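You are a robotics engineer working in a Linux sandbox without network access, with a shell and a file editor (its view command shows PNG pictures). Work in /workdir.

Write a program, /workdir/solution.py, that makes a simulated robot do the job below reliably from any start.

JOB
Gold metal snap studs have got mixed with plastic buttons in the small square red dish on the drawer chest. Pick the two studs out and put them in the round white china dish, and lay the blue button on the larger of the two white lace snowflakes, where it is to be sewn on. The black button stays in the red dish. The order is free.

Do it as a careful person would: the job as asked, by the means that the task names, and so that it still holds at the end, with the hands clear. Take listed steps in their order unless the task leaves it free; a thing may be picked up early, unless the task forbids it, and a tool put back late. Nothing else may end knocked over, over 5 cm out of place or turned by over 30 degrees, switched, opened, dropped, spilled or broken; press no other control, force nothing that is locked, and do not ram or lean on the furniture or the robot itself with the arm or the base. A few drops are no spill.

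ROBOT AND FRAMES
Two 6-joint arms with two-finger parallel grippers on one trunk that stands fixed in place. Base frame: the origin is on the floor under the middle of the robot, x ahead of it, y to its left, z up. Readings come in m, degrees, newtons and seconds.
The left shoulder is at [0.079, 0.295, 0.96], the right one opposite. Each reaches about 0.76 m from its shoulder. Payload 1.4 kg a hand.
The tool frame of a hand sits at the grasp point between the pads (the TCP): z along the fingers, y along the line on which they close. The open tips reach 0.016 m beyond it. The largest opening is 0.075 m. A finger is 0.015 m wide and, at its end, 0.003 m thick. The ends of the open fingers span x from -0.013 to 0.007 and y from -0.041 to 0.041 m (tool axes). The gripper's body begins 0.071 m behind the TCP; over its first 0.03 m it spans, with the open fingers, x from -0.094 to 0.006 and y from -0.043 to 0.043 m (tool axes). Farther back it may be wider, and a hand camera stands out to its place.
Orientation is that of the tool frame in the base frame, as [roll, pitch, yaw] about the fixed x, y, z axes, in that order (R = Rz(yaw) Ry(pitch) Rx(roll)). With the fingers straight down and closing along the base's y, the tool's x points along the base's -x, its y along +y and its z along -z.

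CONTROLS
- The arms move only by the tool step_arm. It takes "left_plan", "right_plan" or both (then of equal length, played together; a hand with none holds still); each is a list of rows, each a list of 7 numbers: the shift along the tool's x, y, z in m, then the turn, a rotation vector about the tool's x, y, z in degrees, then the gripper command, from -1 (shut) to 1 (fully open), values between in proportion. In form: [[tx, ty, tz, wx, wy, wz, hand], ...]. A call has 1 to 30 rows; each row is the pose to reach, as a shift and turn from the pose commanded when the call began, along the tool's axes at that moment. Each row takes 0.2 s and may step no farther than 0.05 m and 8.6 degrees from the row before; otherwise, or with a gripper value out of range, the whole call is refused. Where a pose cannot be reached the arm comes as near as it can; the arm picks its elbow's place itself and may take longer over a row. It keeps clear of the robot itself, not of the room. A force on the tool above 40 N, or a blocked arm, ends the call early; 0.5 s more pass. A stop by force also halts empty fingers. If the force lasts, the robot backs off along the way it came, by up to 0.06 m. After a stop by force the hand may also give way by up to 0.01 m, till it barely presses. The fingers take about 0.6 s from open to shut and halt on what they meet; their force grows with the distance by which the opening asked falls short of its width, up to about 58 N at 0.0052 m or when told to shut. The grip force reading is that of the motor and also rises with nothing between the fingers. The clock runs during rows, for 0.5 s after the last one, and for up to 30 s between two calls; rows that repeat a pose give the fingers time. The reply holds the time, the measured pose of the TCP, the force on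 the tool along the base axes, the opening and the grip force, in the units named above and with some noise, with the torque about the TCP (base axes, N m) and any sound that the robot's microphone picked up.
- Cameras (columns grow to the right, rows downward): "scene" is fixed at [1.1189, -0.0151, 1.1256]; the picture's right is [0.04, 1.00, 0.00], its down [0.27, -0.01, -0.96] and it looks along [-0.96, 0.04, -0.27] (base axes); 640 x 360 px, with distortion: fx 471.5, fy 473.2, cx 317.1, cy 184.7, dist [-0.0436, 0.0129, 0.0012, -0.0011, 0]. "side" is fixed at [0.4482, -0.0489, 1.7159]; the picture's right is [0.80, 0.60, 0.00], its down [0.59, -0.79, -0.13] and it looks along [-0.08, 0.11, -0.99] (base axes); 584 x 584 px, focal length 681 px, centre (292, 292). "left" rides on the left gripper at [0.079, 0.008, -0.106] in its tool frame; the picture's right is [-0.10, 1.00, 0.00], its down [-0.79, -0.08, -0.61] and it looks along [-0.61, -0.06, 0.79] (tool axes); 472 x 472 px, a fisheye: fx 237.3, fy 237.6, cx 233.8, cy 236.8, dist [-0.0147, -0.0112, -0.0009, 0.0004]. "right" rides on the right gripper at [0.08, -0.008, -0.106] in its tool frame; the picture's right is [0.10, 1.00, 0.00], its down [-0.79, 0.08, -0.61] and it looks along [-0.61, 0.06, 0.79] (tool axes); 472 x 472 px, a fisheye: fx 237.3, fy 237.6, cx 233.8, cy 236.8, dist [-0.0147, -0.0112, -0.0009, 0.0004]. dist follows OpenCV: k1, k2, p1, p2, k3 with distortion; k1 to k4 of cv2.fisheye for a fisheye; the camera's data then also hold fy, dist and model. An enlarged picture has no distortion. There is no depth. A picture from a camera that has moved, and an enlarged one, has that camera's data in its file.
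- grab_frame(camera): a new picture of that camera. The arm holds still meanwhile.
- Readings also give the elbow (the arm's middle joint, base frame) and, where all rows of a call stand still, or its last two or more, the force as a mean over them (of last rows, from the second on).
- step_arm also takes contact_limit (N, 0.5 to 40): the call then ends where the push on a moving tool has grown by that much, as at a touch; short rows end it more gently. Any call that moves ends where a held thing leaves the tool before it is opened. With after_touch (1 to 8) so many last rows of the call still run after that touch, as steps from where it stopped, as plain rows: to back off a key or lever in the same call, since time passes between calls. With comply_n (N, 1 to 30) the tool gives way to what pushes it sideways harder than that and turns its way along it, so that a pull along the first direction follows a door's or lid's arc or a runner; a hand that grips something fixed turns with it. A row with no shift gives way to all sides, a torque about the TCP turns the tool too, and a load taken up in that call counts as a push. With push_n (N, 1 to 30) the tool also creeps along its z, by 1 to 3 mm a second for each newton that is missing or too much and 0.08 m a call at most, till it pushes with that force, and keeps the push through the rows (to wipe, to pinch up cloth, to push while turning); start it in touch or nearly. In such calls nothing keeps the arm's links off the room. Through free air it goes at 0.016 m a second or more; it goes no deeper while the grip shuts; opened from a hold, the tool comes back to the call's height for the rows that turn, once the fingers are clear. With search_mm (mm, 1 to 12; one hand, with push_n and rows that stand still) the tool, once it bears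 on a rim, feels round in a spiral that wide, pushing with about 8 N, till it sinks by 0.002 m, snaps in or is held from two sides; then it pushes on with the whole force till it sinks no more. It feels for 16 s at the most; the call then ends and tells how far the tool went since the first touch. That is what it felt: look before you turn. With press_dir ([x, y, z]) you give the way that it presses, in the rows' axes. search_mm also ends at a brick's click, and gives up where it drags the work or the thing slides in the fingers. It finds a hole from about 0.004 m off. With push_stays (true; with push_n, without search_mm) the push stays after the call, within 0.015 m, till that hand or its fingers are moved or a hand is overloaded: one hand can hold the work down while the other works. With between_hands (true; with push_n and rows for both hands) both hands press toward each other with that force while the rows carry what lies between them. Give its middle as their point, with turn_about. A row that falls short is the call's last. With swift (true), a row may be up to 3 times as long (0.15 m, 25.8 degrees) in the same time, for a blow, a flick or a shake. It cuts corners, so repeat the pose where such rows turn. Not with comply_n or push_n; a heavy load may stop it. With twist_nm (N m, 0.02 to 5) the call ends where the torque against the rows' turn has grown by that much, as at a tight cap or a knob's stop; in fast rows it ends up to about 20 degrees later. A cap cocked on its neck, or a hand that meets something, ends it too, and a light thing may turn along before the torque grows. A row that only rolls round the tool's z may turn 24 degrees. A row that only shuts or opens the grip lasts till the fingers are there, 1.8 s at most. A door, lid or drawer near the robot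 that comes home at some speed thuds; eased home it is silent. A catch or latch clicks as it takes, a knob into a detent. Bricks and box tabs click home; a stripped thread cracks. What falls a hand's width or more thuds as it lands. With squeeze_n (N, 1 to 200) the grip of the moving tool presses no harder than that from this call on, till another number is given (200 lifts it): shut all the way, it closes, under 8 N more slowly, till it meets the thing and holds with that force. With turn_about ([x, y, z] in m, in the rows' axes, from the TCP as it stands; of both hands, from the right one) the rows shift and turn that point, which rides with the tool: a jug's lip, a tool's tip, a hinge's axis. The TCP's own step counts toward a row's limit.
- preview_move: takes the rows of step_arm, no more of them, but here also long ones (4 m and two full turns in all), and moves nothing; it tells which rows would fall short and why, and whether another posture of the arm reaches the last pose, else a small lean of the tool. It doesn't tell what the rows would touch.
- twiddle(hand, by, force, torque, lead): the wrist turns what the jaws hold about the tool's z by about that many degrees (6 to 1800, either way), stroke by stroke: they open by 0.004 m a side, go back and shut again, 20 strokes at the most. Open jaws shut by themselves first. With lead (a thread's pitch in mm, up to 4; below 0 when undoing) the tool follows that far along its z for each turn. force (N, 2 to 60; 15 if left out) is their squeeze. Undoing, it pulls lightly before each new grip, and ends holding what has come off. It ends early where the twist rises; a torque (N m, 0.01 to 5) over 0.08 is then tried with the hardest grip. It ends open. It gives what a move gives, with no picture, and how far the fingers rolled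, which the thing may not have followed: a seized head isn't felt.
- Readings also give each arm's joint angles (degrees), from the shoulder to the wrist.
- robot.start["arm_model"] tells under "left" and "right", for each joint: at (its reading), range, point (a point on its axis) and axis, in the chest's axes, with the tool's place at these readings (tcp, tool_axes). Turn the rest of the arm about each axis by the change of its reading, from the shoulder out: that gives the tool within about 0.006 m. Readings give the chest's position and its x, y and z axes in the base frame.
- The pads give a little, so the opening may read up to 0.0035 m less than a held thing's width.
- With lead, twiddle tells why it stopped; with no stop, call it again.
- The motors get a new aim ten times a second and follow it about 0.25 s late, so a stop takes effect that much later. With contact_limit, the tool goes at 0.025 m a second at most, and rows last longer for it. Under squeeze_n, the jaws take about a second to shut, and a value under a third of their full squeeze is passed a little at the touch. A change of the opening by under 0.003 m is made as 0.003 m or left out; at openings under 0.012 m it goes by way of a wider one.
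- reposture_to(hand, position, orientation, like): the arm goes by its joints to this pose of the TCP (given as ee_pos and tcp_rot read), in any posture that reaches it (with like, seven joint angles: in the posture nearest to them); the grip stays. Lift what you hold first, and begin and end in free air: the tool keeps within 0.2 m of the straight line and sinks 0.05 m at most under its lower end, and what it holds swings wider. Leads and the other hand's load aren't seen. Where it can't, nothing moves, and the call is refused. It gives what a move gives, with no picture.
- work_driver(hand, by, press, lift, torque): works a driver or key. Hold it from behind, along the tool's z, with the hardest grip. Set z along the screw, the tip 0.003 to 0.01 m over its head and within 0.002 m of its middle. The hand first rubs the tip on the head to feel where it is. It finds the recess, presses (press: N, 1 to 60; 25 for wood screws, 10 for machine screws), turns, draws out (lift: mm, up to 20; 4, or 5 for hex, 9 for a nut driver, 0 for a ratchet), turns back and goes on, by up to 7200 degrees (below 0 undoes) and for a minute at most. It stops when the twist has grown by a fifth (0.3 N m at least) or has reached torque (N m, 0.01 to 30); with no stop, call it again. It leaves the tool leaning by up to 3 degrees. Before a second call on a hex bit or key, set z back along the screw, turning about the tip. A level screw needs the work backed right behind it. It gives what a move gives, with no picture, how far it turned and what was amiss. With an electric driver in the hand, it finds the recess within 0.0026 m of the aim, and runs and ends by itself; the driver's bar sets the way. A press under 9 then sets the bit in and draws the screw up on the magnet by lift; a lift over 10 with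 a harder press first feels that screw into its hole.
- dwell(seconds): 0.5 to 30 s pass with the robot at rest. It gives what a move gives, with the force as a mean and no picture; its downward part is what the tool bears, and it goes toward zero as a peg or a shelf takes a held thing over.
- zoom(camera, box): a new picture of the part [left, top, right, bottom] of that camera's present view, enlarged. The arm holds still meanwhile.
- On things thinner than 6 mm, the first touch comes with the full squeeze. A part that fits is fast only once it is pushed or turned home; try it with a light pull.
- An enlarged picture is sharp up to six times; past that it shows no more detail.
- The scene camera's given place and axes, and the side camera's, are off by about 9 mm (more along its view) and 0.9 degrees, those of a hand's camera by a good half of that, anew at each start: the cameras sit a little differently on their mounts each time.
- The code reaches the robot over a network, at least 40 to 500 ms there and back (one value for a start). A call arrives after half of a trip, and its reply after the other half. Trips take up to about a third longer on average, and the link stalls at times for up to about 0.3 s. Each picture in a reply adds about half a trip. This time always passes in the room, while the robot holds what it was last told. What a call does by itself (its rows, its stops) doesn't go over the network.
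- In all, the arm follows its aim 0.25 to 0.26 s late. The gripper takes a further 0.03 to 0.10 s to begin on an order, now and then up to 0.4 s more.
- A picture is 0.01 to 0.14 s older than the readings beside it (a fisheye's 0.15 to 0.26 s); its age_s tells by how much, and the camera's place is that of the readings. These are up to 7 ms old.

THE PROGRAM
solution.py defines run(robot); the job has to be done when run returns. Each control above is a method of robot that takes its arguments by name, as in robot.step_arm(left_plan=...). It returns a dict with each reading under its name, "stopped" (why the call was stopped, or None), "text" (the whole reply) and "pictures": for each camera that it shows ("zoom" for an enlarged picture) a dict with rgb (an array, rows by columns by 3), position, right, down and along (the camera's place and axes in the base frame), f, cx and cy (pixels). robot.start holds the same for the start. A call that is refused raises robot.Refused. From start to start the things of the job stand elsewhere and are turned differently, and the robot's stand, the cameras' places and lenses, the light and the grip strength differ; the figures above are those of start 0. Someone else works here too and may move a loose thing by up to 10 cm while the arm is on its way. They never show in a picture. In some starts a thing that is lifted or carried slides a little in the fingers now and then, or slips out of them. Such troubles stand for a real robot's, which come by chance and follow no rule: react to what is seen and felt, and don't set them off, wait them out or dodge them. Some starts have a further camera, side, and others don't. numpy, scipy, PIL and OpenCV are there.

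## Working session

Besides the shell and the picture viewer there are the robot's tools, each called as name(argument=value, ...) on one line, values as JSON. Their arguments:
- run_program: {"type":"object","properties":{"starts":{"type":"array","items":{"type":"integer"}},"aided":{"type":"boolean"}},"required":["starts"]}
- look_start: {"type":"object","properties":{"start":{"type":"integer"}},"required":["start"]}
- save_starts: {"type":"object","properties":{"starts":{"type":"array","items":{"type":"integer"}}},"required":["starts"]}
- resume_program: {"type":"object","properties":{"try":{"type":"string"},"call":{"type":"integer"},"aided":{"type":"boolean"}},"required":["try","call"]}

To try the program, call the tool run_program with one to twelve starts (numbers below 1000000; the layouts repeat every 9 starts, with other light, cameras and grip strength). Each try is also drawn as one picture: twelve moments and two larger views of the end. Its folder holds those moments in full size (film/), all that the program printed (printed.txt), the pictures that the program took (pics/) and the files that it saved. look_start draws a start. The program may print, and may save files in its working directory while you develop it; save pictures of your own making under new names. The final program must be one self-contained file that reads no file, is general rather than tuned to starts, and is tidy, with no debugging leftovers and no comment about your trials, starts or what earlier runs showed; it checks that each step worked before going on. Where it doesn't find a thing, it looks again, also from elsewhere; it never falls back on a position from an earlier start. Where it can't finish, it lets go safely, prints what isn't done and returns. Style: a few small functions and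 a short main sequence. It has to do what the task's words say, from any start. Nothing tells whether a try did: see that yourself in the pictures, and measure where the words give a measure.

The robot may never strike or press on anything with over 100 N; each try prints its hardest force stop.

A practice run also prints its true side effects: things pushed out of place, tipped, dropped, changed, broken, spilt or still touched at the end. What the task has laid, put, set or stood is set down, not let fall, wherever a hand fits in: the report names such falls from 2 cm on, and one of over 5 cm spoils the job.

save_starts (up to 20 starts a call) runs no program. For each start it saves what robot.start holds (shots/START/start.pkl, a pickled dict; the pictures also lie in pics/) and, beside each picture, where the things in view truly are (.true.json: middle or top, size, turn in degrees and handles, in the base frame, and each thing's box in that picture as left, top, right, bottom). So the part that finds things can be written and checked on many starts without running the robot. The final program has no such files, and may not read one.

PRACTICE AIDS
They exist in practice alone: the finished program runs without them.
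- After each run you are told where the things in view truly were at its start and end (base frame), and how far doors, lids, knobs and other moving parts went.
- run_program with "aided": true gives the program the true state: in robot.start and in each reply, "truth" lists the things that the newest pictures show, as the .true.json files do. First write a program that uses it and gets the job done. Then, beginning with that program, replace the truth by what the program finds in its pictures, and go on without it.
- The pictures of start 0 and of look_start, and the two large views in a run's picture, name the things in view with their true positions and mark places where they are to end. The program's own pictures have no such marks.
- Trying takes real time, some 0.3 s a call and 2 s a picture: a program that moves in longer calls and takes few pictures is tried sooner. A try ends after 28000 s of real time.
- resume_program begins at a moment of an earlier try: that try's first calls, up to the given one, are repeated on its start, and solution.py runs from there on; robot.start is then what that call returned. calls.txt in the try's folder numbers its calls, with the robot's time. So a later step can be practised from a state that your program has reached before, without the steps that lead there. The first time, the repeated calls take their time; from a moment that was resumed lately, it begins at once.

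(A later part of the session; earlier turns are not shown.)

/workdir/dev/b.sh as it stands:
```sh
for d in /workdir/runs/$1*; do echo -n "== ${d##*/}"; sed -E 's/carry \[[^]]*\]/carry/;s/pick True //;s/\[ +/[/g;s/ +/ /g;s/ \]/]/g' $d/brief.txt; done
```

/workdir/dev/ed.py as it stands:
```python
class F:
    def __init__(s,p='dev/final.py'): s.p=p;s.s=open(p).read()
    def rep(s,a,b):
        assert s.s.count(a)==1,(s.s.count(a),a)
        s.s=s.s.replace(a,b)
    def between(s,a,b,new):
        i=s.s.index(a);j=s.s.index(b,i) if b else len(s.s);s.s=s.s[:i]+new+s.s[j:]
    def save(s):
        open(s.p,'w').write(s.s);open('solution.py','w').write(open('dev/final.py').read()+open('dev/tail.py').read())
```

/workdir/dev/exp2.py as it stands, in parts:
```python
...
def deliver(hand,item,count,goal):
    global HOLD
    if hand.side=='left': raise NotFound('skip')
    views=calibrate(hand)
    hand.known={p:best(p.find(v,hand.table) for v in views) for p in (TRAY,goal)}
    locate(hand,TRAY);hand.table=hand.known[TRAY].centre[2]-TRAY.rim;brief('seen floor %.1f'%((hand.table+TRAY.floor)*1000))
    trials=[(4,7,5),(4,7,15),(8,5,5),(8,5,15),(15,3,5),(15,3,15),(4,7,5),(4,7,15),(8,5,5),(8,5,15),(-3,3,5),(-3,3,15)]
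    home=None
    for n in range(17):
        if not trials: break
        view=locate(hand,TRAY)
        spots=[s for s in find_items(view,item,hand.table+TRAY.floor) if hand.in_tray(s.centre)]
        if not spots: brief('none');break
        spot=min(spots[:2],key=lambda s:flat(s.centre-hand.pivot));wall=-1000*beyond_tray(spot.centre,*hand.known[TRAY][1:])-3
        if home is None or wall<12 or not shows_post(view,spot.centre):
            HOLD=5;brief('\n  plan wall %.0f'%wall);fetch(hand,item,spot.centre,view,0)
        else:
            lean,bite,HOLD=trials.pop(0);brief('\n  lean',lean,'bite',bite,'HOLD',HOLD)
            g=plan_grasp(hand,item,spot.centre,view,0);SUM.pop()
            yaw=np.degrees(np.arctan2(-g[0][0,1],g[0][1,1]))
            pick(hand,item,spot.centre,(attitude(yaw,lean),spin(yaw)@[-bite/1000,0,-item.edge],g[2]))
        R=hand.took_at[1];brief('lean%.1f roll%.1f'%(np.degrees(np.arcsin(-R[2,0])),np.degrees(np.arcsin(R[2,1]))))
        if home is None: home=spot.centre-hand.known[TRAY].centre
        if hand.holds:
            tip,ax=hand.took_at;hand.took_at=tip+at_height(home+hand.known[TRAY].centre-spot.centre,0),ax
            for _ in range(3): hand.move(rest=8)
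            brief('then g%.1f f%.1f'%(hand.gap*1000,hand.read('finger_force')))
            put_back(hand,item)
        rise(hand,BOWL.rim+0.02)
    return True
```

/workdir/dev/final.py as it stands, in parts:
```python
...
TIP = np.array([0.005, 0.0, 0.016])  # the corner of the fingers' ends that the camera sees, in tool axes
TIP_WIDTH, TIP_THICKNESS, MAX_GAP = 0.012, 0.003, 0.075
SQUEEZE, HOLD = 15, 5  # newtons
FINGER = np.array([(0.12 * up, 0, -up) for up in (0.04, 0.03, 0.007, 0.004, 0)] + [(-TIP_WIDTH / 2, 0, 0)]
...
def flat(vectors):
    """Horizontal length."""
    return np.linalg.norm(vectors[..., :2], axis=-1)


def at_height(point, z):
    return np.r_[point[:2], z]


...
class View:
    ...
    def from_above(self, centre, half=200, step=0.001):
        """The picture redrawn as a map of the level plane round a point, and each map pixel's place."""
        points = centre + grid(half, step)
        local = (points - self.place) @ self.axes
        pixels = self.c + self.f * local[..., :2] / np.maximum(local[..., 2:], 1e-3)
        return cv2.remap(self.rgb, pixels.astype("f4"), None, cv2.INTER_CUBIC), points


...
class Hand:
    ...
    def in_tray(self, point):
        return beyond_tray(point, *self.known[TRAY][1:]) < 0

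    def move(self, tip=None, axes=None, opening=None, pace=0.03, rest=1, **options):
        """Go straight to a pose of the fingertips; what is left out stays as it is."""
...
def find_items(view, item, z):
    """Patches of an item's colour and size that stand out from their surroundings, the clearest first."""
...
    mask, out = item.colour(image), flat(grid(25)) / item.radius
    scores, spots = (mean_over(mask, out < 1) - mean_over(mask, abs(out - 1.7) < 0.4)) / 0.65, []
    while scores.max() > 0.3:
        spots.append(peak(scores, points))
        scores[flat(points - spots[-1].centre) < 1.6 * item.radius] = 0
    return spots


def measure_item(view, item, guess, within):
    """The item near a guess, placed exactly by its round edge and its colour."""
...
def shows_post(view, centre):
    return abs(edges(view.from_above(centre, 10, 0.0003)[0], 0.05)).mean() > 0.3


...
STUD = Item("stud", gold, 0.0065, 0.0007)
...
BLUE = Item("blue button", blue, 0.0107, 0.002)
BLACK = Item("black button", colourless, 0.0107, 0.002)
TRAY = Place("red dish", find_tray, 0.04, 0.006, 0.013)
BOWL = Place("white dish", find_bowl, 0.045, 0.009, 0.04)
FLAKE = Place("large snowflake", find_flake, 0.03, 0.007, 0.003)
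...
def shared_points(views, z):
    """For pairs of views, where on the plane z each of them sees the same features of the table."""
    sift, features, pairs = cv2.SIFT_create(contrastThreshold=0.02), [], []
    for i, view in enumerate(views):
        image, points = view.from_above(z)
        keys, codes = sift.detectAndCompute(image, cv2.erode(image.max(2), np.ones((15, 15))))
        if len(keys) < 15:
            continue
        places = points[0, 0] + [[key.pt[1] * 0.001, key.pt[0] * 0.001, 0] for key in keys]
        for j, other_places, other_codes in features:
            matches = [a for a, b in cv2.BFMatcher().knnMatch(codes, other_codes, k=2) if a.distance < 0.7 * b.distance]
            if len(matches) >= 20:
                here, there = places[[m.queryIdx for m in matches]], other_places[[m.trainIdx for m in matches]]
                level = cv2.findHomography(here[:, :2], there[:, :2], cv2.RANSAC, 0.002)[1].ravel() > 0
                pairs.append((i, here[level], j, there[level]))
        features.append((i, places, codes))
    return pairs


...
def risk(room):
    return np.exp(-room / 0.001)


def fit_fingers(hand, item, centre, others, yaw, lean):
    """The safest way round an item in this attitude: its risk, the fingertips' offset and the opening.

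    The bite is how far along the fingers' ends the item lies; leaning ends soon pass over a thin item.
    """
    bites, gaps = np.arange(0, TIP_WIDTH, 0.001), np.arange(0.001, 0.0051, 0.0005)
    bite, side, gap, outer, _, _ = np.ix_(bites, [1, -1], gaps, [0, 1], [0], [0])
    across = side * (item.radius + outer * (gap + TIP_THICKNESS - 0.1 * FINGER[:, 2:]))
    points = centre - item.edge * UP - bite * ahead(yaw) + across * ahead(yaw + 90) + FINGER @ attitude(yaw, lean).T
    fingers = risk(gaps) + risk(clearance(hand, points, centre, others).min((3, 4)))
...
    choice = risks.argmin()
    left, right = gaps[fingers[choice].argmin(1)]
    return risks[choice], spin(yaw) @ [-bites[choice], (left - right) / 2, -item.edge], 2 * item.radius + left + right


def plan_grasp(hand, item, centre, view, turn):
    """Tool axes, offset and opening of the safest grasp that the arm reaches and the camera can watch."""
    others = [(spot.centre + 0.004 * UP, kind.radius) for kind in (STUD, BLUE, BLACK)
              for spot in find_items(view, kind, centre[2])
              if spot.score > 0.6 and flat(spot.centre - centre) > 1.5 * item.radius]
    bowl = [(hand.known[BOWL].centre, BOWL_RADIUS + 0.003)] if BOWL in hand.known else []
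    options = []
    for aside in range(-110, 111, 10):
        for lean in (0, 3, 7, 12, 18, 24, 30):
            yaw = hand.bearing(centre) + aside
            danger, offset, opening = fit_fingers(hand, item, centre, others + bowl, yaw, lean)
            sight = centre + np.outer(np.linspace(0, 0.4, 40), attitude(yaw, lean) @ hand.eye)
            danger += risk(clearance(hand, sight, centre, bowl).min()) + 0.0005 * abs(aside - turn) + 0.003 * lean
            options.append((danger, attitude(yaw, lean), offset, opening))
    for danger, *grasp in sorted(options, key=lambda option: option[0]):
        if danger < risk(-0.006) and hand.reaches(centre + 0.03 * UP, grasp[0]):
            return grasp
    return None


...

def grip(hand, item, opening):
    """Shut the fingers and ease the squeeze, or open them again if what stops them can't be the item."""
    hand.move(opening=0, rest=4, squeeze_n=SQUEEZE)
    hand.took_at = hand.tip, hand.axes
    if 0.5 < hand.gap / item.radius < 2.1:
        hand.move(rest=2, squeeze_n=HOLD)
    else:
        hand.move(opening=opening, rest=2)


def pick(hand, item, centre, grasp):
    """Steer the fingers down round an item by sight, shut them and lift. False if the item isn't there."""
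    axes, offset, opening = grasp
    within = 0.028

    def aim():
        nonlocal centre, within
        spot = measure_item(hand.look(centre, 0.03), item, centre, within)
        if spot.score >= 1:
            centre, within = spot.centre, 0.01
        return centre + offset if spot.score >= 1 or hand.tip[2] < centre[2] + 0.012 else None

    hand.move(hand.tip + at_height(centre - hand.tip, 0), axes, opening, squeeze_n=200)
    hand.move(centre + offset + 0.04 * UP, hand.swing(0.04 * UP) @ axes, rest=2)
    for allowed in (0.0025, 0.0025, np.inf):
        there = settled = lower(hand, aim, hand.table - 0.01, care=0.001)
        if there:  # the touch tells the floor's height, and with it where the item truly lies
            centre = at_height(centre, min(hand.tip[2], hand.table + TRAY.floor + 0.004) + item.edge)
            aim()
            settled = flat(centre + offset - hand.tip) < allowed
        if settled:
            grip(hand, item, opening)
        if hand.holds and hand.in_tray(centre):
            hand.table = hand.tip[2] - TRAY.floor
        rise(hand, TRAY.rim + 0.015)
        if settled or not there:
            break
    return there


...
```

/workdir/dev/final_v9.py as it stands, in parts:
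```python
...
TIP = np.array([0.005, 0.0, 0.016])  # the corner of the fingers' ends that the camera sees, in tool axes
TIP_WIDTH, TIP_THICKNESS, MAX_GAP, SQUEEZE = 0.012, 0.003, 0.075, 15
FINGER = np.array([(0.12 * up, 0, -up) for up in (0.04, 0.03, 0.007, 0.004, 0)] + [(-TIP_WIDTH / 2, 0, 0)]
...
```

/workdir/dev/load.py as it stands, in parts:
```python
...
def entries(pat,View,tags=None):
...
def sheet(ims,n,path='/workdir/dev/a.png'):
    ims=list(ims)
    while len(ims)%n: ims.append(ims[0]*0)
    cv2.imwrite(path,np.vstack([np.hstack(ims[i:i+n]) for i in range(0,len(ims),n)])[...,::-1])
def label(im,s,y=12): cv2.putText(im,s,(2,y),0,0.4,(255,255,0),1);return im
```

```bash
cd /workdir && python - <<'E'
import sys;sys.path.insert(0,'dev')
from ed import F
f=F()
f.rep("image, points = view.from_above(z)\n","image, points = view.from_above(at_height(view.aim, z))\n")
f.rep("TIP_WIDTH, TIP_THICKNESS, MAX_GAP = 0.012, 0.003, 0.075\nSQUEEZE, HOLD = 15, 5  # newtons","TIP_WIDTH, TIP_THICKNESS, MAX_GAP, SQUEEZE = 0.012, 0.003, 0.075, 15")
f.between("def grip(","def pick(",'''def grip(hand, item, opening):
    """Shut the fingers, and open them again if what stops them can't be the item."""
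    hand.move(opening=0, rest=4, squeeze_n=SQUEEZE)
    hand.took_at = hand.tip, hand.axes
    if not 0.5 < hand.gap / item.radius < 2.1:
        hand.move(opening=opening, rest=2)


''')
f.rep('''    deepest = min(TIP_WIDTH, item.edge / np.tan(np.radians(lean + 3.5)))
    risks = fingers.min(2).sum(1) + risk(bites + 0.0015) + risk(deepest - bites)
''','''    lifted = np.maximum(bites * np.radians(lean + 3.5), (bites - TIP_WIDTH) * np.radians(lean - 3.5))
    risks = fingers.min(2).sum(1) + risk(bites + 0.001) + risk(TIP_WIDTH - bites) + risk(7 * (item.edge - lifted))
''')
f.rep("(0, 3, 7, 12, 18, 24, 30)","(1.5, 4, 8, 13, 18, 24, 30)")
f.save()
e=F('dev/exp2.py')
e.rep("global HOLD","global SQUEEZE")
e.between("    trials=","    home=None","    trials=[(3,6,6),(3,6,15),(8,3.5,6),(8,3.5,15),(15,2,6),(15,2,15),(4,7,6),(4,7,15),(8,5,6),(8,5,15),(15,3.5,6),(15,3.5,15)]\n")
e.rep("if hand.in_tray(s.centre)]","if hand.in_tray(s.centre) and shows_post(view,s.centre)]")
e.rep("HOLD=5;","SQUEEZE=6;");e.rep("lean,bite,HOLD=","lean,bite,SQUEEZE=");e.rep("'HOLD',HOLD","'SQ',SQUEEZE")
e.rep("        R=hand.took_at[1];","        R=hand.took_at[1];SUM[-2:]=SUM[-2:];")
open('dev/exp2.py','w').write(e.s)
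E
sed -i 's/hand.move(opening=0, rest=4, squeeze_n=SQUEEZE)/hand.move(opening=0, rest=8, squeeze_n=SQUEEZE)/' dev/final.py
cat dev/final.py dev/tail.py dev/exp2.py > solution.py; grep -n 'from_above' dev/final.py
```

```text
81:    def from_above(self, centre, half=200, step=0.001):
271:    maps = [view.from_above(guess.centre + 0.001 * up * UP, half) for up in rises]
290:    image, points = view.from_above(at_height(view.aim, table + BOWL.rim))
298:    image, points = view.from_above(at_height(view.aim, table + 0.003))
312:    image, points = view.from_above(at_height(view.aim, z))
324:    image, points = view.from_above(guess, 64 + int(within / step), step)
333:    return abs(edges(view.from_above(centre, 10, 0.0003)[0], 0.05)).mean() > 0.3
372:        image, points = view.from_above(at_height(view.aim, z))
```

run_program(starts=[7,4,1], aided=true)

```text
start 7: the program ran to its end; ended at 841 s after 737 calls; force stops 0; side effects: none; picture: runs/012_start7/film.png
truly, at the start (base frame, m): snap stud middle [0.382, -0.022, 0.767], turned -90.0 degrees; bead dish middle [0.412, -0.277, 0.779], turned 5.0 degrees; snap stud middle [0.382, -0.058, 0.767], turned -90.0 degrees; button middle [0.418, -0.058, 0.767], turned -90.0 degrees; large lace snowflake middle [0.42, 0.141, 0.763], turned -78.0 degrees; stud dish middle [0.4, -0.04, 0.767], turned -90.0 degrees; button middle [0.418, -0.022, 0.766], turned -90.0 degrees; christmas stocking middle [0.5, -0.111, 0.762], its own corners [[0.512, 0.119, 0.763], [0.382, -0.266, 0.761], [0.681, -0.054, 0.763], [0.593, 0.074, 0.764]], 100% lying open; small lace snowflake middle [0.466, 0.045, 0.763], turned -85.0 degrees; top chest drawer middle [0.518, -0.02, 0.684], slid to 0.0 (shut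 0.0, open 0.344); lace bowl middle [0.63, -0.241, 0.778], turned -78.0 degrees; tumbler ruler middle [0.683, 0.101, 0.859], turned -62.0 degrees; quilted placemat middle [0.63, 0.077, 0.761], its own corners [[0.422, 0.225, 0.762], [0.564, -0.154, 0.762], [0.849, -0.068, 0.762], [0.694, 0.31, 0.762]], 100% lying open
truly, at the end (base frame, m): snap stud middle [0.405, -0.03, 0.766], turned -116.0 degrees; bead dish middle [0.412, -0.277, 0.779], turned 5.0 degrees; snap stud middle [0.416, -0.039, 0.767], turned 13.0 degrees; button middle [0.429, -0.034, 0.766], turned -95.0 degrees; large lace snowflake middle [0.419, 0.15, 0.763], turned -69.0 degrees; christmas stocking middle [0.5, -0.111, 0.762], its own corners [[0.512, 0.119, 0.763], [0.382, -0.266, 0.761], [0.681, -0.054, 0.763], [0.593, 0.074, 0.764]], 100% lying open; small lace snowflake middle [0.48, 0.068, 0.764], turned -78.0 degrees; lace house middle [0.524, -0.543, 0.813], turned -57.0 degrees; stud dish middle [0.424, -0.011, 0.766], turned -98.0 degrees; button middle [0.433, 0.0, 0.766], turned -96.0 degrees; lace bowl middle [0.63, -0.241, 0.778], turned -78.0 degrees; table runner middle [0.443, -0.605, 0.746], its own corners [[-0.01, -0.427, 0.746], [-0.01, -0.79, 0.746], [0.896, -0.79, 0.746], [0.896, -0.412, 0.746]], 100% lying open; lace card middle [0.648, -0.514, 0.819], turned -90.0 degrees; tumbler ruler middle [0.683, 0.101, 0.859], turned -62.0 degrees
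truly, parts that move: top chest drawer slides from 0 (shut) to 344 (open) mm: 0 at the start, 0 to 0 on the way, 0 at the end; second chest drawer slides from 0 (shut) to 344 (open) mm: 0 at the start, 0 to 0 on the way, 0 at the end; third chest drawer slides from 0 (shut) to 344 (open) mm: 0 at the start, 0 to 0 on the way, 0 at the end
Not done: moving the blue button, as the skip is not to be found.

start 4: the program ran to its end; ended at 1080 s after 791 calls; force stops 0; side effects: none; picture: runs/012_start4/film.png
truly, at the start (base frame, m): snap stud middle [0.432, -0.022, 0.767], turned -90.0 degrees; bead dish middle [0.473, -0.259, 0.78], turned -176.0 degrees; snap stud middle [0.432, -0.058, 0.767], turned -90.0 degrees; button middle [0.468, -0.058, 0.767], turned -90.0 degrees; large lace snowflake middle [0.47, 0.141, 0.763], turned -78.0 degrees; button middle [0.468, -0.022, 0.766], turned -90.0 degrees; stud dish middle [0.45, -0.04, 0.767], turned -90.0 degrees; small lace snowflake middle [0.516, 0.045, 0.763], turned -85.0 degrees; christmas stocking middle [0.55, -0.111, 0.762], its own corners [[0.562, 0.119, 0.763], [0.431, -0.266, 0.762], [0.731, -0.054, 0.763], [0.643, 0.074, 0.764]], 100% lying open; top chest drawer middle [0.568, -0.02, 0.684], slid to 0.0 (shut 0.0, open 0.344); tumbler ruler middle [0.733, 0.101, 0.859], turned -62.0 degrees; quilted placemat middle [0.68, 0.077, 0.761], its own corners [[0.472, 0.225, 0.762], [0.614, -0.154, 0.762], [0.899, -0.068, 0.762], [0.744, 0.31, 0.762]], 100% lying open
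truly, at the end (base frame, m): snap stud middle [0.446, -0.017, 0.769], turned -90.0 degrees; bead dish middle [0.473, -0.259, 0.78], turned -176.0 degrees; snap stud middle [0.452, -0.012, 0.766], turned 69.0 degrees; button middle [0.48, -0.024, 0.766], turned -95.0 degrees; large lace snowflake middle [0.47, 0.147, 0.763], turned -72.0 degrees; christmas stocking middle [0.55, -0.111, 0.762], its own corners [[0.562, 0.119, 0.763], [0.431, -0.265, 0.763], [0.731, -0.054, 0.763], [0.642, 0.074, 0.764]], 100% lying open; small lace snowflake middle [0.532, 0.06, 0.764], turned -85.0 degrees; stud dish middle [0.471, -0.008, 0.766], turned -92.0 degrees; lace house middle [0.574, -0.543, 0.813], turned -57.0 degrees; button middle [0.48, -0.002, 0.766], turned -89.0 degrees; table runner middle [0.493, -0.605, 0.746], its own corners [[0.04, -0.428, 0.746], [0.04, -0.79, 0.746], [0.946, -0.79, 0.746], [0.946, -0.412, 0.746]], 100% lying open; lace bowl middle [0.68, -0.241, 0.778], turned -78.0 degrees
truly, parts that move: top chest drawer slides from 0 (shut) to 344 (open) mm: 0 at the start, 0 to 0 on the way, 0 at the end; second chest drawer slides from 0 (shut) to 344 (open) mm: 0 at the start, 0 to 0 on the way, 0 at the end; third chest drawer slides from 0 (shut) to 344 (open) mm: 0 at the start, 0 to 0 on the way, 0 at the end
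Not done: moving the blue button, as the skip is not to be found.

start 1: the program ran to its end; ended at 750 s after 719 calls; force stops 0; side effects: none; picture: runs/012_start1/film.png
truly, at the start (base frame, m): snap stud middle [0.432, 0.028, 0.767], turned -90.0 degrees; bead dish middle [0.46, -0.198, 0.78], turned 158.0 degrees; snap stud middle [0.432, -0.008, 0.767], turned -90.0 degrees; button middle [0.468, -0.008, 0.767], turned -90.0 degrees; large lace snowflake middle [0.47, 0.191, 0.763], turned -78.0 degrees; stud dish middle [0.45, 0.01, 0.767], turned -90.0 degrees; button middle [0.468, 0.028, 0.766], turned -90.0 degrees; small lace snowflake middle [0.516, 0.095, 0.763], turned -85.0 degrees; christmas stocking middle [0.55, -0.061, 0.762], its own corners [[0.562, 0.169, 0.763], [0.431, -0.216, 0.762], [0.731, -0.004, 0.763], [0.643, 0.124, 0.764]], 100% lying open; top chest drawer middle [0.568, 0.03, 0.684], slid to 0.0 (shut 0.0, open 0.344); lace bowl middle [0.68, -0.191, 0.778], turned -78.0 degrees; quilted placemat middle [0.68, 0.127, 0.761], its own corners [[0.472, 0.275, 0.762], [0.614, -0.104, 0.762], [0.899, -0.018, 0.762], [0.744, 0.36, 0.762]], 100% lying open; tumbler ruler middle [0.733, 0.151, 0.859], turned -62.0 degrees
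truly, at the end (base frame, m): snap stud middle [0.447, 0.046, 0.766], turned -86.0 degrees; bead dish middle [0.46, -0.198, 0.78], turned 158.0 degrees; snap stud middle [0.451, 0.018, 0.766], turned -63.0 degrees; button middle [0.483, 0.016, 0.766], turned -86.0 degrees; large lace snowflake middle [0.47, 0.193, 0.763], turned -74.0 degrees; small lace snowflake middle [0.527, 0.106, 0.764], turned -83.0 degrees; button middle [0.477, 0.047, 0.766], turned -82.0 degrees; lace house middle [0.574, -0.493, 0.813], turned -57.0 degrees; stud dish middle [0.47, 0.034, 0.766], turned -86.0 degrees; table runner middle [0.493, -0.555, 0.746], its own corners [[0.04, -0.378, 0.746], [0.04, -0.74, 0.746], [0.946, -0.74, 0.746], [0.946, -0.362, 0.746]], 100% lying open; christmas stocking middle [0.55, -0.061, 0.762], its own corners [[0.562, 0.169, 0.763], [0.431, -0.216, 0.762], [0.731, -0.004, 0.763], [0.643, 0.124, 0.764]], 100% lying open; lace card middle [0.698, -0.464, 0.819], turned -90.0 degrees; lace bowl middle [0.68, -0.191, 0.778], turned -78.0 degrees
truly, parts that move: top chest drawer slides from 0 (shut) to 344 (open) mm: 0 at the start, 0 to 0 on the way, 0 at the end; second chest drawer slides from 0 (shut) to 344 (open) mm: 0 at the start, 0 to 0 on the way, 0 at the end; third chest drawer slides from 0 (shut) to 344 (open) mm: 0 at the start, 0 to 0 on the way, 0 at the end
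Not done: moving the blue button, as the skip is not to be found.
```

```bash
cd /workdir && sh dev/b.sh 012 | sed -E 's/\| rel z[0-9.]+ F[-0-9.]+ \| PUTBACK//; s/\|//g; s/ +/ /g; s/z7([0-9][0-9])/z\1/g; s/stopped in row . \(right hand\): the held thing left \[[^]]*\]//g; s/ 0.7\]/]/'
```

```text
== 012_start1
 right table 757 sag [-1. 2.9 0.5] eye [71.3 -10.6 -111.5] seen floor 764.7 
 plan wall 16 yaw0 lean2 b3.0 op22 z65.9 z65.1 shut g12.1 rel [2.6 -0.3] g12.1 lean2.1 roll0.2 then g12.1 f7.5 
 lean 3 bite 6 SQ 6 z65.9 shut g11.8 STOP 115.2 rise  LOST 115.2 rise [430.1 -0.3 773.5] rel [3.6 -0.] g0.0 lean4.6 roll0.7 
 lean 3 bite 6 SQ 15 z65.2 shut g11.8 rel [6.3 -0.4] g11.8 lean4.1 roll0.4 then g11.8 f10.6 
 lean 8 bite 3.5 SQ 6 z65.9 z65.7 shut g11.8 rel [2.8 0.2] g11.8 lean8.8 roll0.2 then g11.8 f6.3 
 lean 8 bite 3.5 SQ 15 z65.8 z65.9 shut g11.5 rel [3.4 0.5] g11.5 lean8.9 roll0.1 then g11.5 f18.6 
 lean 15 bite 2 SQ 6 z66.6 shut g0.0 rel [0.2 -1.7] g22.9 lean17.3 roll0.3 
 lean 15 bite 2 SQ 15 z66.5 z66.3 z67.0 shut g11.8 rel [-0.4 -1.2] g11.8 lean16.7 roll0.5 then g11.8 f12.5 
 lean 4 bite 7 SQ 6 z65.9 STOP 464.4 pick  shut g0.0 rel [7.8 1.6] g22.0 lean5.7 roll1.1 
 lean 4 bite 7 SQ 15 z65.7 shut g11.5 rel [6.6 0.5] g7.7 lean5.2 roll0.2 then g7.7 f34.8 
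 lean 8 bite 5 SQ 6 z66.6 z66.6 shut g11.5 STOP 564.7 rise  rel [4.8 -0.5] g8.1 lean9.1 roll0.5 then g8.1 f25.9 
 lean 8 bite 5 SQ 15 z65.8 shut g7.7 rel [4.8 0.2] g7.7 lean9.3 roll-1.5 then g7.7 f33.7 
 lean 15 bite 3.5 SQ 6 z67.0 shut g11.5 rel [1.7 0.] g7.7 lean17.3 roll1.3 then g7.7 f30.4 
 lean 15 bite 3.5 SQ 15 z66.8 shut g3.7 rel [3.8 -1.2] g3.7 lean16.1 roll-1.4 then g3.7 f18.7 
== 012_start4
 right table 756 sag [-0.2 0.3 1.7] eye [76.2 -7. -127.3] seen floor 760.7 
 plan wall 17 yaw10 lean2 b3.0 op22 z64.5 z64.5 shut g12.0 rel [1.3 0.4] g12.0 lean2.8 roll-0.2 then g12.0 f6.4 
 lean 3 bite 6 SQ 6 z64.5 z64.3 shut g12.0 rel [7.4 0.1] g12.0 lean3.7 roll-0.3 then g12.0 f6.6 
 lean 3 bite 6 SQ 15 z64.4 shut g11.8 STOP 225.6 rise  rel [4.1 0.4] g3.7 lean4.7 roll0.3 then g3.7 f16.3 
 plan wall 11 yaw60 lean2 b3.0 op23 z64.9 z64.9 shut g12.0 rel [2.4 0.1] g12.0 lean1.3 roll-0.5 then g12.0 f7.5 
 lean 8 bite 3.5 SQ 6 z64.4 z64.4 shut g12.0 rel [3. -0.3] g12.0 lean10.3 roll-0.2 then g12.0 f6.9 
 lean 8 bite 3.5 SQ 15 z64.2 shut g11.8 rel [1.3 -0.3] g11.8 lean9.7 roll0.4 then g11.8 f15.8 
 lean 15 bite 2 SQ 6 z64.8 z64.4 z64.4 shut g12.0 rel [-0.5 0.1] g12.0 lean15.2 roll0.2 then g12.0 f8.4 
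 plan wall 11 yaw-30 lean2 b3.0 op22 z64.0 shut g12.0 rel [1.4 -0.5] g12.0 lean2.7 roll0.7 then g12.0 f7.8 
 lean 15 bite 2 SQ 15 z64.5 shut g11.5 rel [1.9 -1.6] g11.5 lean15.8 roll-0.9 then g11.5 f10.0 
 lean 4 bite 7 SQ 6 z64.6 z64.2 shut g12.0 STOP 794.3 rise  LOST 794.3 rise [433.8 -44.5 769.7] rel [7.1 -0.4] g0.0 lean4.4 roll0.3 
 lean 4 bite 7 SQ 15 z64.8 shut g11.5 rel [6.9 0.9] g7.7 lean4.4 roll-0.9 then g7.7 f25.0 
 lean 8 bite 5 SQ 6 z64.7 shut g12.0 STOP 893.0 rise  LOST 893.0 rise [444.3 -37. 769.2] rel [4.5 -0.5] g0.0 lean10.0 roll0.9 
 lean 8 bite 5 SQ 15 z64.7 shut g12.0 STOP 936.8 rise  LOST 936.8 rise [447.3 -35.1 771.] rel [4.6 0.3] g0.0 lean10.4 roll1.3 
 lean 15 bite 3.5 SQ 6 z64.4 shut g12.0 STOP 978.7 rise  LOST 978.7 rise [447.2 -37. 767.5] rel [2. 1.2] g0.0 lean15.6 roll-0.7 
 lean 15 bite 3.5 SQ 15 z65.8 z65.4 shut g11.5 rel [3.2 0.8] g8.0 lean14.4 roll2.0 then g8.0 f29.2 
== 012_start7
 right table 746 sag [0.5 4.1 -0.2] eye [73.6 -8.9 -127.8] seen floor 767.2 
 plan wall 16 yaw-10 lean2 b3.0 op22 z66.0 shut g12.0 rel [3.7 0.] g12.0 lean1.6 roll0.4 then g12.0 f7.8 
 lean 3 bite 6 SQ 6 z66.9 shut g11.7 rel [4. 0.3] g11.7 lean4.1 roll0.3 then g11.7 f8.0 
 lean 3 bite 6 SQ 15 z66.4 shut g11.8 rel [5.4 -1.4] g11.8 lean3.1 roll0.3 then g11.8 f11.3 
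 plan wall 11 yaw-40 lean2 b3.0 op23 z66.3 shut g12.0 rel [1.6 -0.8] g12.0 lean1.7 roll0.8 then g12.0 f7.3 
 lean 8 bite 3.5 SQ 6 z67.9 z68.1 shut g12.0 STOP 282.2 rise  LOST 282.2 rise [376.4 -46.2 776.8] rel [4.7 -1.1] g0.0 lean8.9 roll0.2 
 lean 8 bite 3.5 SQ 15 z68.0 shut g11.7 rel [1.8 0.5] g11.7 lean9.2 roll0.7 then g11.7 f17.3 
 lean 15 bite 2 SQ 6 z69.8 z69.3 shut g11.8 STOP 374.3 rise  LOST 374.3 rise [381.1 -41.1 776.7] rel [3.1 -0.1] g0.0 lean16.5 roll0.5 
 lean 15 bite 2 SQ 15 z69.8 z69.5 shut g11.5 rel [1.5 -0.8] g11.4 lean16.3 roll0.7 then g11.4 f21.1 
 lean 4 bite 7 SQ 6 z67.0 shut g11.8 STOP 483.8 rise  LOST 483.8 rise [386.2 -32.6 773.7] rel [8.1 0.2] g0.0 lean4.8 roll0.6 
 lean 4 bite 7 SQ 15 z67.9 z67.5 shut g11.7 rel [6.1 0.1] g8.2 lean4.5 roll-0.2 then g8.2 f24.8 
 lean 8 bite 5 SQ 6 z67.6 shut g12.0 rel [3. -1.2] g12.0 lean9.2 roll0.6 then g12.0 f7.0 STOP 601.5 lower  LOST 601.5 lower [392.6 -31. 779.3] PUTBACK 
 lean 8 bite 5 SQ 15 z69.4 shut g11.5 rel [4.6 1.] g7.8 lean9.1 roll1.3 then g7.8 f37.8 
 lean 15 bite 3.5 SQ 6 z69.3 shut g12.2 rel [2.9 0.5] g12.2 lean15.7 roll0.5 then g12.2 f8.3 
 plan wall 9 yaw-40 lean4 b3.0 op21 z67.2 shut g12.2 rel [4.8 -1.5] g12.2 lean4.6 roll0.4 then g12.2 f4.0 
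 lean 15 bite 3.5 SQ 15 z69.5 shut g12.2 rel [1.4 -0.3] g12.2 lean15.4 roll0.6 then g12.2 f11.0 
```

```bash
cd /workdir && sed -i 's/hand.move(opening=0, rest=8, squeeze_n=SQUEEZE)/hand.move(opening=0, rest=4, squeeze_n=SQUEEZE)/' dev/final.py && cat > dev/t15.py <<'E'
import re,glob,sys,numpy as np
np.set_printoptions(precision=1,suppress=True,linewidth=200)
def vec(s): return np.array([float(x) for x in s.replace(',',' ').split()])
seqs=[];rises=[]
for d in sorted(glob.glob(sys.argv[1])):
    cur=[];rel=None
    for line in open(d+'/notes.txt'):
        m=re.match(r'r ([\d.]+) (\w+) want \[(.*?)\] moved \[(.*?)\] at \[(.*?)\] F \[(.*?)\]',line)
        if m:
            w,mv,at,F=map(vec,m.groups()[2:]);u=at[:2]-[60,-300];u/=np.linalg.norm(u);t=np.array([-u[1],u[0]])
            row=[w[:2]@u,mv[:2]@u,w[:2]@t,mv[:2]@t,w[2],mv[2],at[2],F[2]]
            if m[2]=='lower': cur.append(row)
            else: cur=[]
        elif re.match(r'# z\d',line): seqs.append(np.array(cur));cur=[]
print(len(seqs),'steps',np.mean([len(s) for s in seqs]))
print('wantR movedR wantT movedT wantZ movedZ height Fz')
for k in range(-8,0):
    a=np.array([s[k]-np.r_[[0]*6,s[-1][6],0] for s in seqs if len(s)>=-k]);print(k,a.mean(0),a.std(0))
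for s in seqs[:int(sys.argv[2])]:
    s=s.copy();s[:,6]-=s[-1,6];print(s[-9:,[0,1,4,5,6]].T)
E
python dev/t15.py 'runs/012_*' 5
```

```text
61 steps 10.78688524590164
wantR movedR wantT movedT wantZ movedZ height Fz
-8 [-0.2  0.2  0.1 -0.  -4.6 -3.4 13.7  1. ] [2.1 2.7 1.3 1.2 4.9 4.1 5.8 0.6]
-7 [-0.3 -0.3  0.2  0.1 -3.4 -3.3 10.4  1. ] [1.5 1.8 0.9 0.7 3.7 4.  2.6 0.7]
-6 [-0.  -0.   0.2  0.1 -2.8 -2.6  7.8  1. ] [1.  1.4 0.6 0.5 1.7 2.  1.5 0.5]
-5 [ 0.1  0.1  0.2  0.2 -3.  -2.7  5.   1.1] [1.  1.6 0.6 0.6 0.4 1.2 1.5 0.6]
-4 [ 0.1 -0.3  0.1  0.1 -3.  -3.1  2.   1.2] [1.2 1.6 0.6 0.5 0.  1.3 1.1 0.6]
-3 [ 0.2  0.4 -0.   0.  -3.  -1.3  0.6  1.9] [1.2 1.2 0.6 0.4 0.  1.1 0.3 0.7]
-2 [-0.3  0.2  0.  -0.  -3.  -0.4  0.3  3. ] [0.9 0.5 0.4 0.3 0.  0.3 0.1 1. ]
-1 [ 0.   0.1  0.   0.  -3.  -0.3  0.   4. ] [0.  0.2 0.  0.2 0.  0.1 0.  1. ]
[[  3.   -3.8  -0.5  -0.5   0.    2.    0.    0. ]
 [  6.5  -3.2  -0.1   0.9  -2.    1.8   2.    0.1]
 [-12.  -12.   -6.5  -3.   -3.   -3.   -3.   -3. ]
 [ -1.5 -10.6  -7.   -0.3  -7.3  -0.8  -1.1  -0.7]
 [ 27.9  17.3  10.3   9.9   2.6   1.8   0.7   0. ]]
[[-0.4  2.1  0.6  0.  -1.5 -0.8 -0.4  0.   0. ]
 [-2.6  1.8  2.2  0.1 -0.5 -1.5 -0.   0.1  0. ]
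 [-3.   0.  -3.  -3.  -3.  -3.  -3.  -3.  -3. ]
 [-5.  -0.2 -0.3 -3.5 -2.9 -2.2 -0.4 -0.1 -0.2]
 [ 9.8  9.6  9.3  5.8  2.9  0.7  0.3  0.2  0. ]]
[[  2.3  -1.7  -2.4   0.8   1.3   2.4  -0.3   0. ]
 [  3.7   0.3  -2.9  -0.4  -0.7   3.2   1.    0.1]
 [-12.  -12.   -7.3  -3.   -3.   -3.   -3.   -3. ]
 [ -0.8 -11.1  -8.   -3.4  -4.5  -1.3  -0.4  -0.2]
 [ 28.9  17.8   9.8   6.4   2.    0.6   0.2   0. ]]
[[ 0.1  0.3  0.2 -0.7 -1.7  2.4  0.9  0.   0. ]
 [ 0.  -0.   1.   0.6 -3.3  1.2 -0.4  0.1 -0. ]
 [ 0.   0.  -3.  -3.  -3.  -3.  -3.  -3.  -3. ]
 [ 0.1  0.1 -0.3 -2.1 -5.2 -2.7 -0.5 -0.3 -0.2]
 [11.2 11.3 11.   8.9  3.7  1.   0.5  0.2  0. ]]
[[-0.1  0.5  2.6  0.2  0.  -2.5 -1.5 -1.1  0. ]
 [-2.2 -0.   2.8  1.7  1.1 -1.3 -1.5  0.1 -0.1]
 [-5.6  0.   0.  -3.  -3.  -3.  -3.  -3.  -3. ]
 [-7.7  0.  -0.1 -0.3 -2.3 -3.2 -1.6 -0.9 -0.3]
 [ 8.7  8.7  8.6  8.3  6.   2.8  1.2  0.3  0. ]]
```

```bash
cd /workdir && cat > dev/t16.py <<'E'
import sys,time;sys.path.insert(0,'dev')
from final import *
from load import entries,sheet,label
A={'right':[],'left':[]};B=[]
for pat in('runs/007_*','runs/008_*'):
  last={}
  for l,v in entries(pat,View,('count',)):
    item,place=(STUD,BOWL) if l['side']=='right' else (BLUE,FLAKE)
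    if l['side']=='left': last[l['run']]=l,v
    if l['run']=='32' and 200<l['t']<520: continue
    for s in find_items(v,item,l['table']+place.floor):
        if flat(s.centre-v.aim)<0.05:
            m=measure_item(v,item,s.centre,0.004);A[l['side']].append((m.score,s.score,v.from_above(s.centre,40,0.0004)[0]))
  for l,v in last.values():
    B.append([(round(s.score,1),round(measure_item(v,BLACK,s.centre,0.004).score,1)) for s in find_items(v,BLACK,l['table']+TRAY.floor) if flat(s.centre-v.aim)<0.04])
ims=[]
for k,a in A.items():
    a.sort(key=lambda x:x[0]);print(k,len(a),np.round([x[0] for x in a[:12]],2),np.round(np.percentile([x[1] for x in a],[0,10,50]),2))
    ims+=[label(p[2].copy(),'%.2f %.2f'%p[:2]) for p in a[:9]]
print(B);sheet(ims,18)
E
python dev/t16.py
```

```text
right 33 [0.48 1.11 1.14 1.21 1.34 1.57 1.66 1.91 1.92 1.93 1.93 1.96] [0.42 0.55 0.92]
left 12 [2.5  2.52 2.54 2.56 2.56 2.61 2.61 2.63 2.67 2.69 2.72 2.74] [1.51 1.51 1.53]
[[(1.4, 2.4)], [(1.3, 2.5)], [(1.3, 2.5)], [(1.3, 2.6)], [(1.3, 2.5)], [(1.3, 2.5)], [(1.0, 2.2)], [(1.2, 2.4)], [(1.3, 2.5)], [(1.3, 2.3)], [(1.3, 2.5)], [(1.3, 2.5)]]
```

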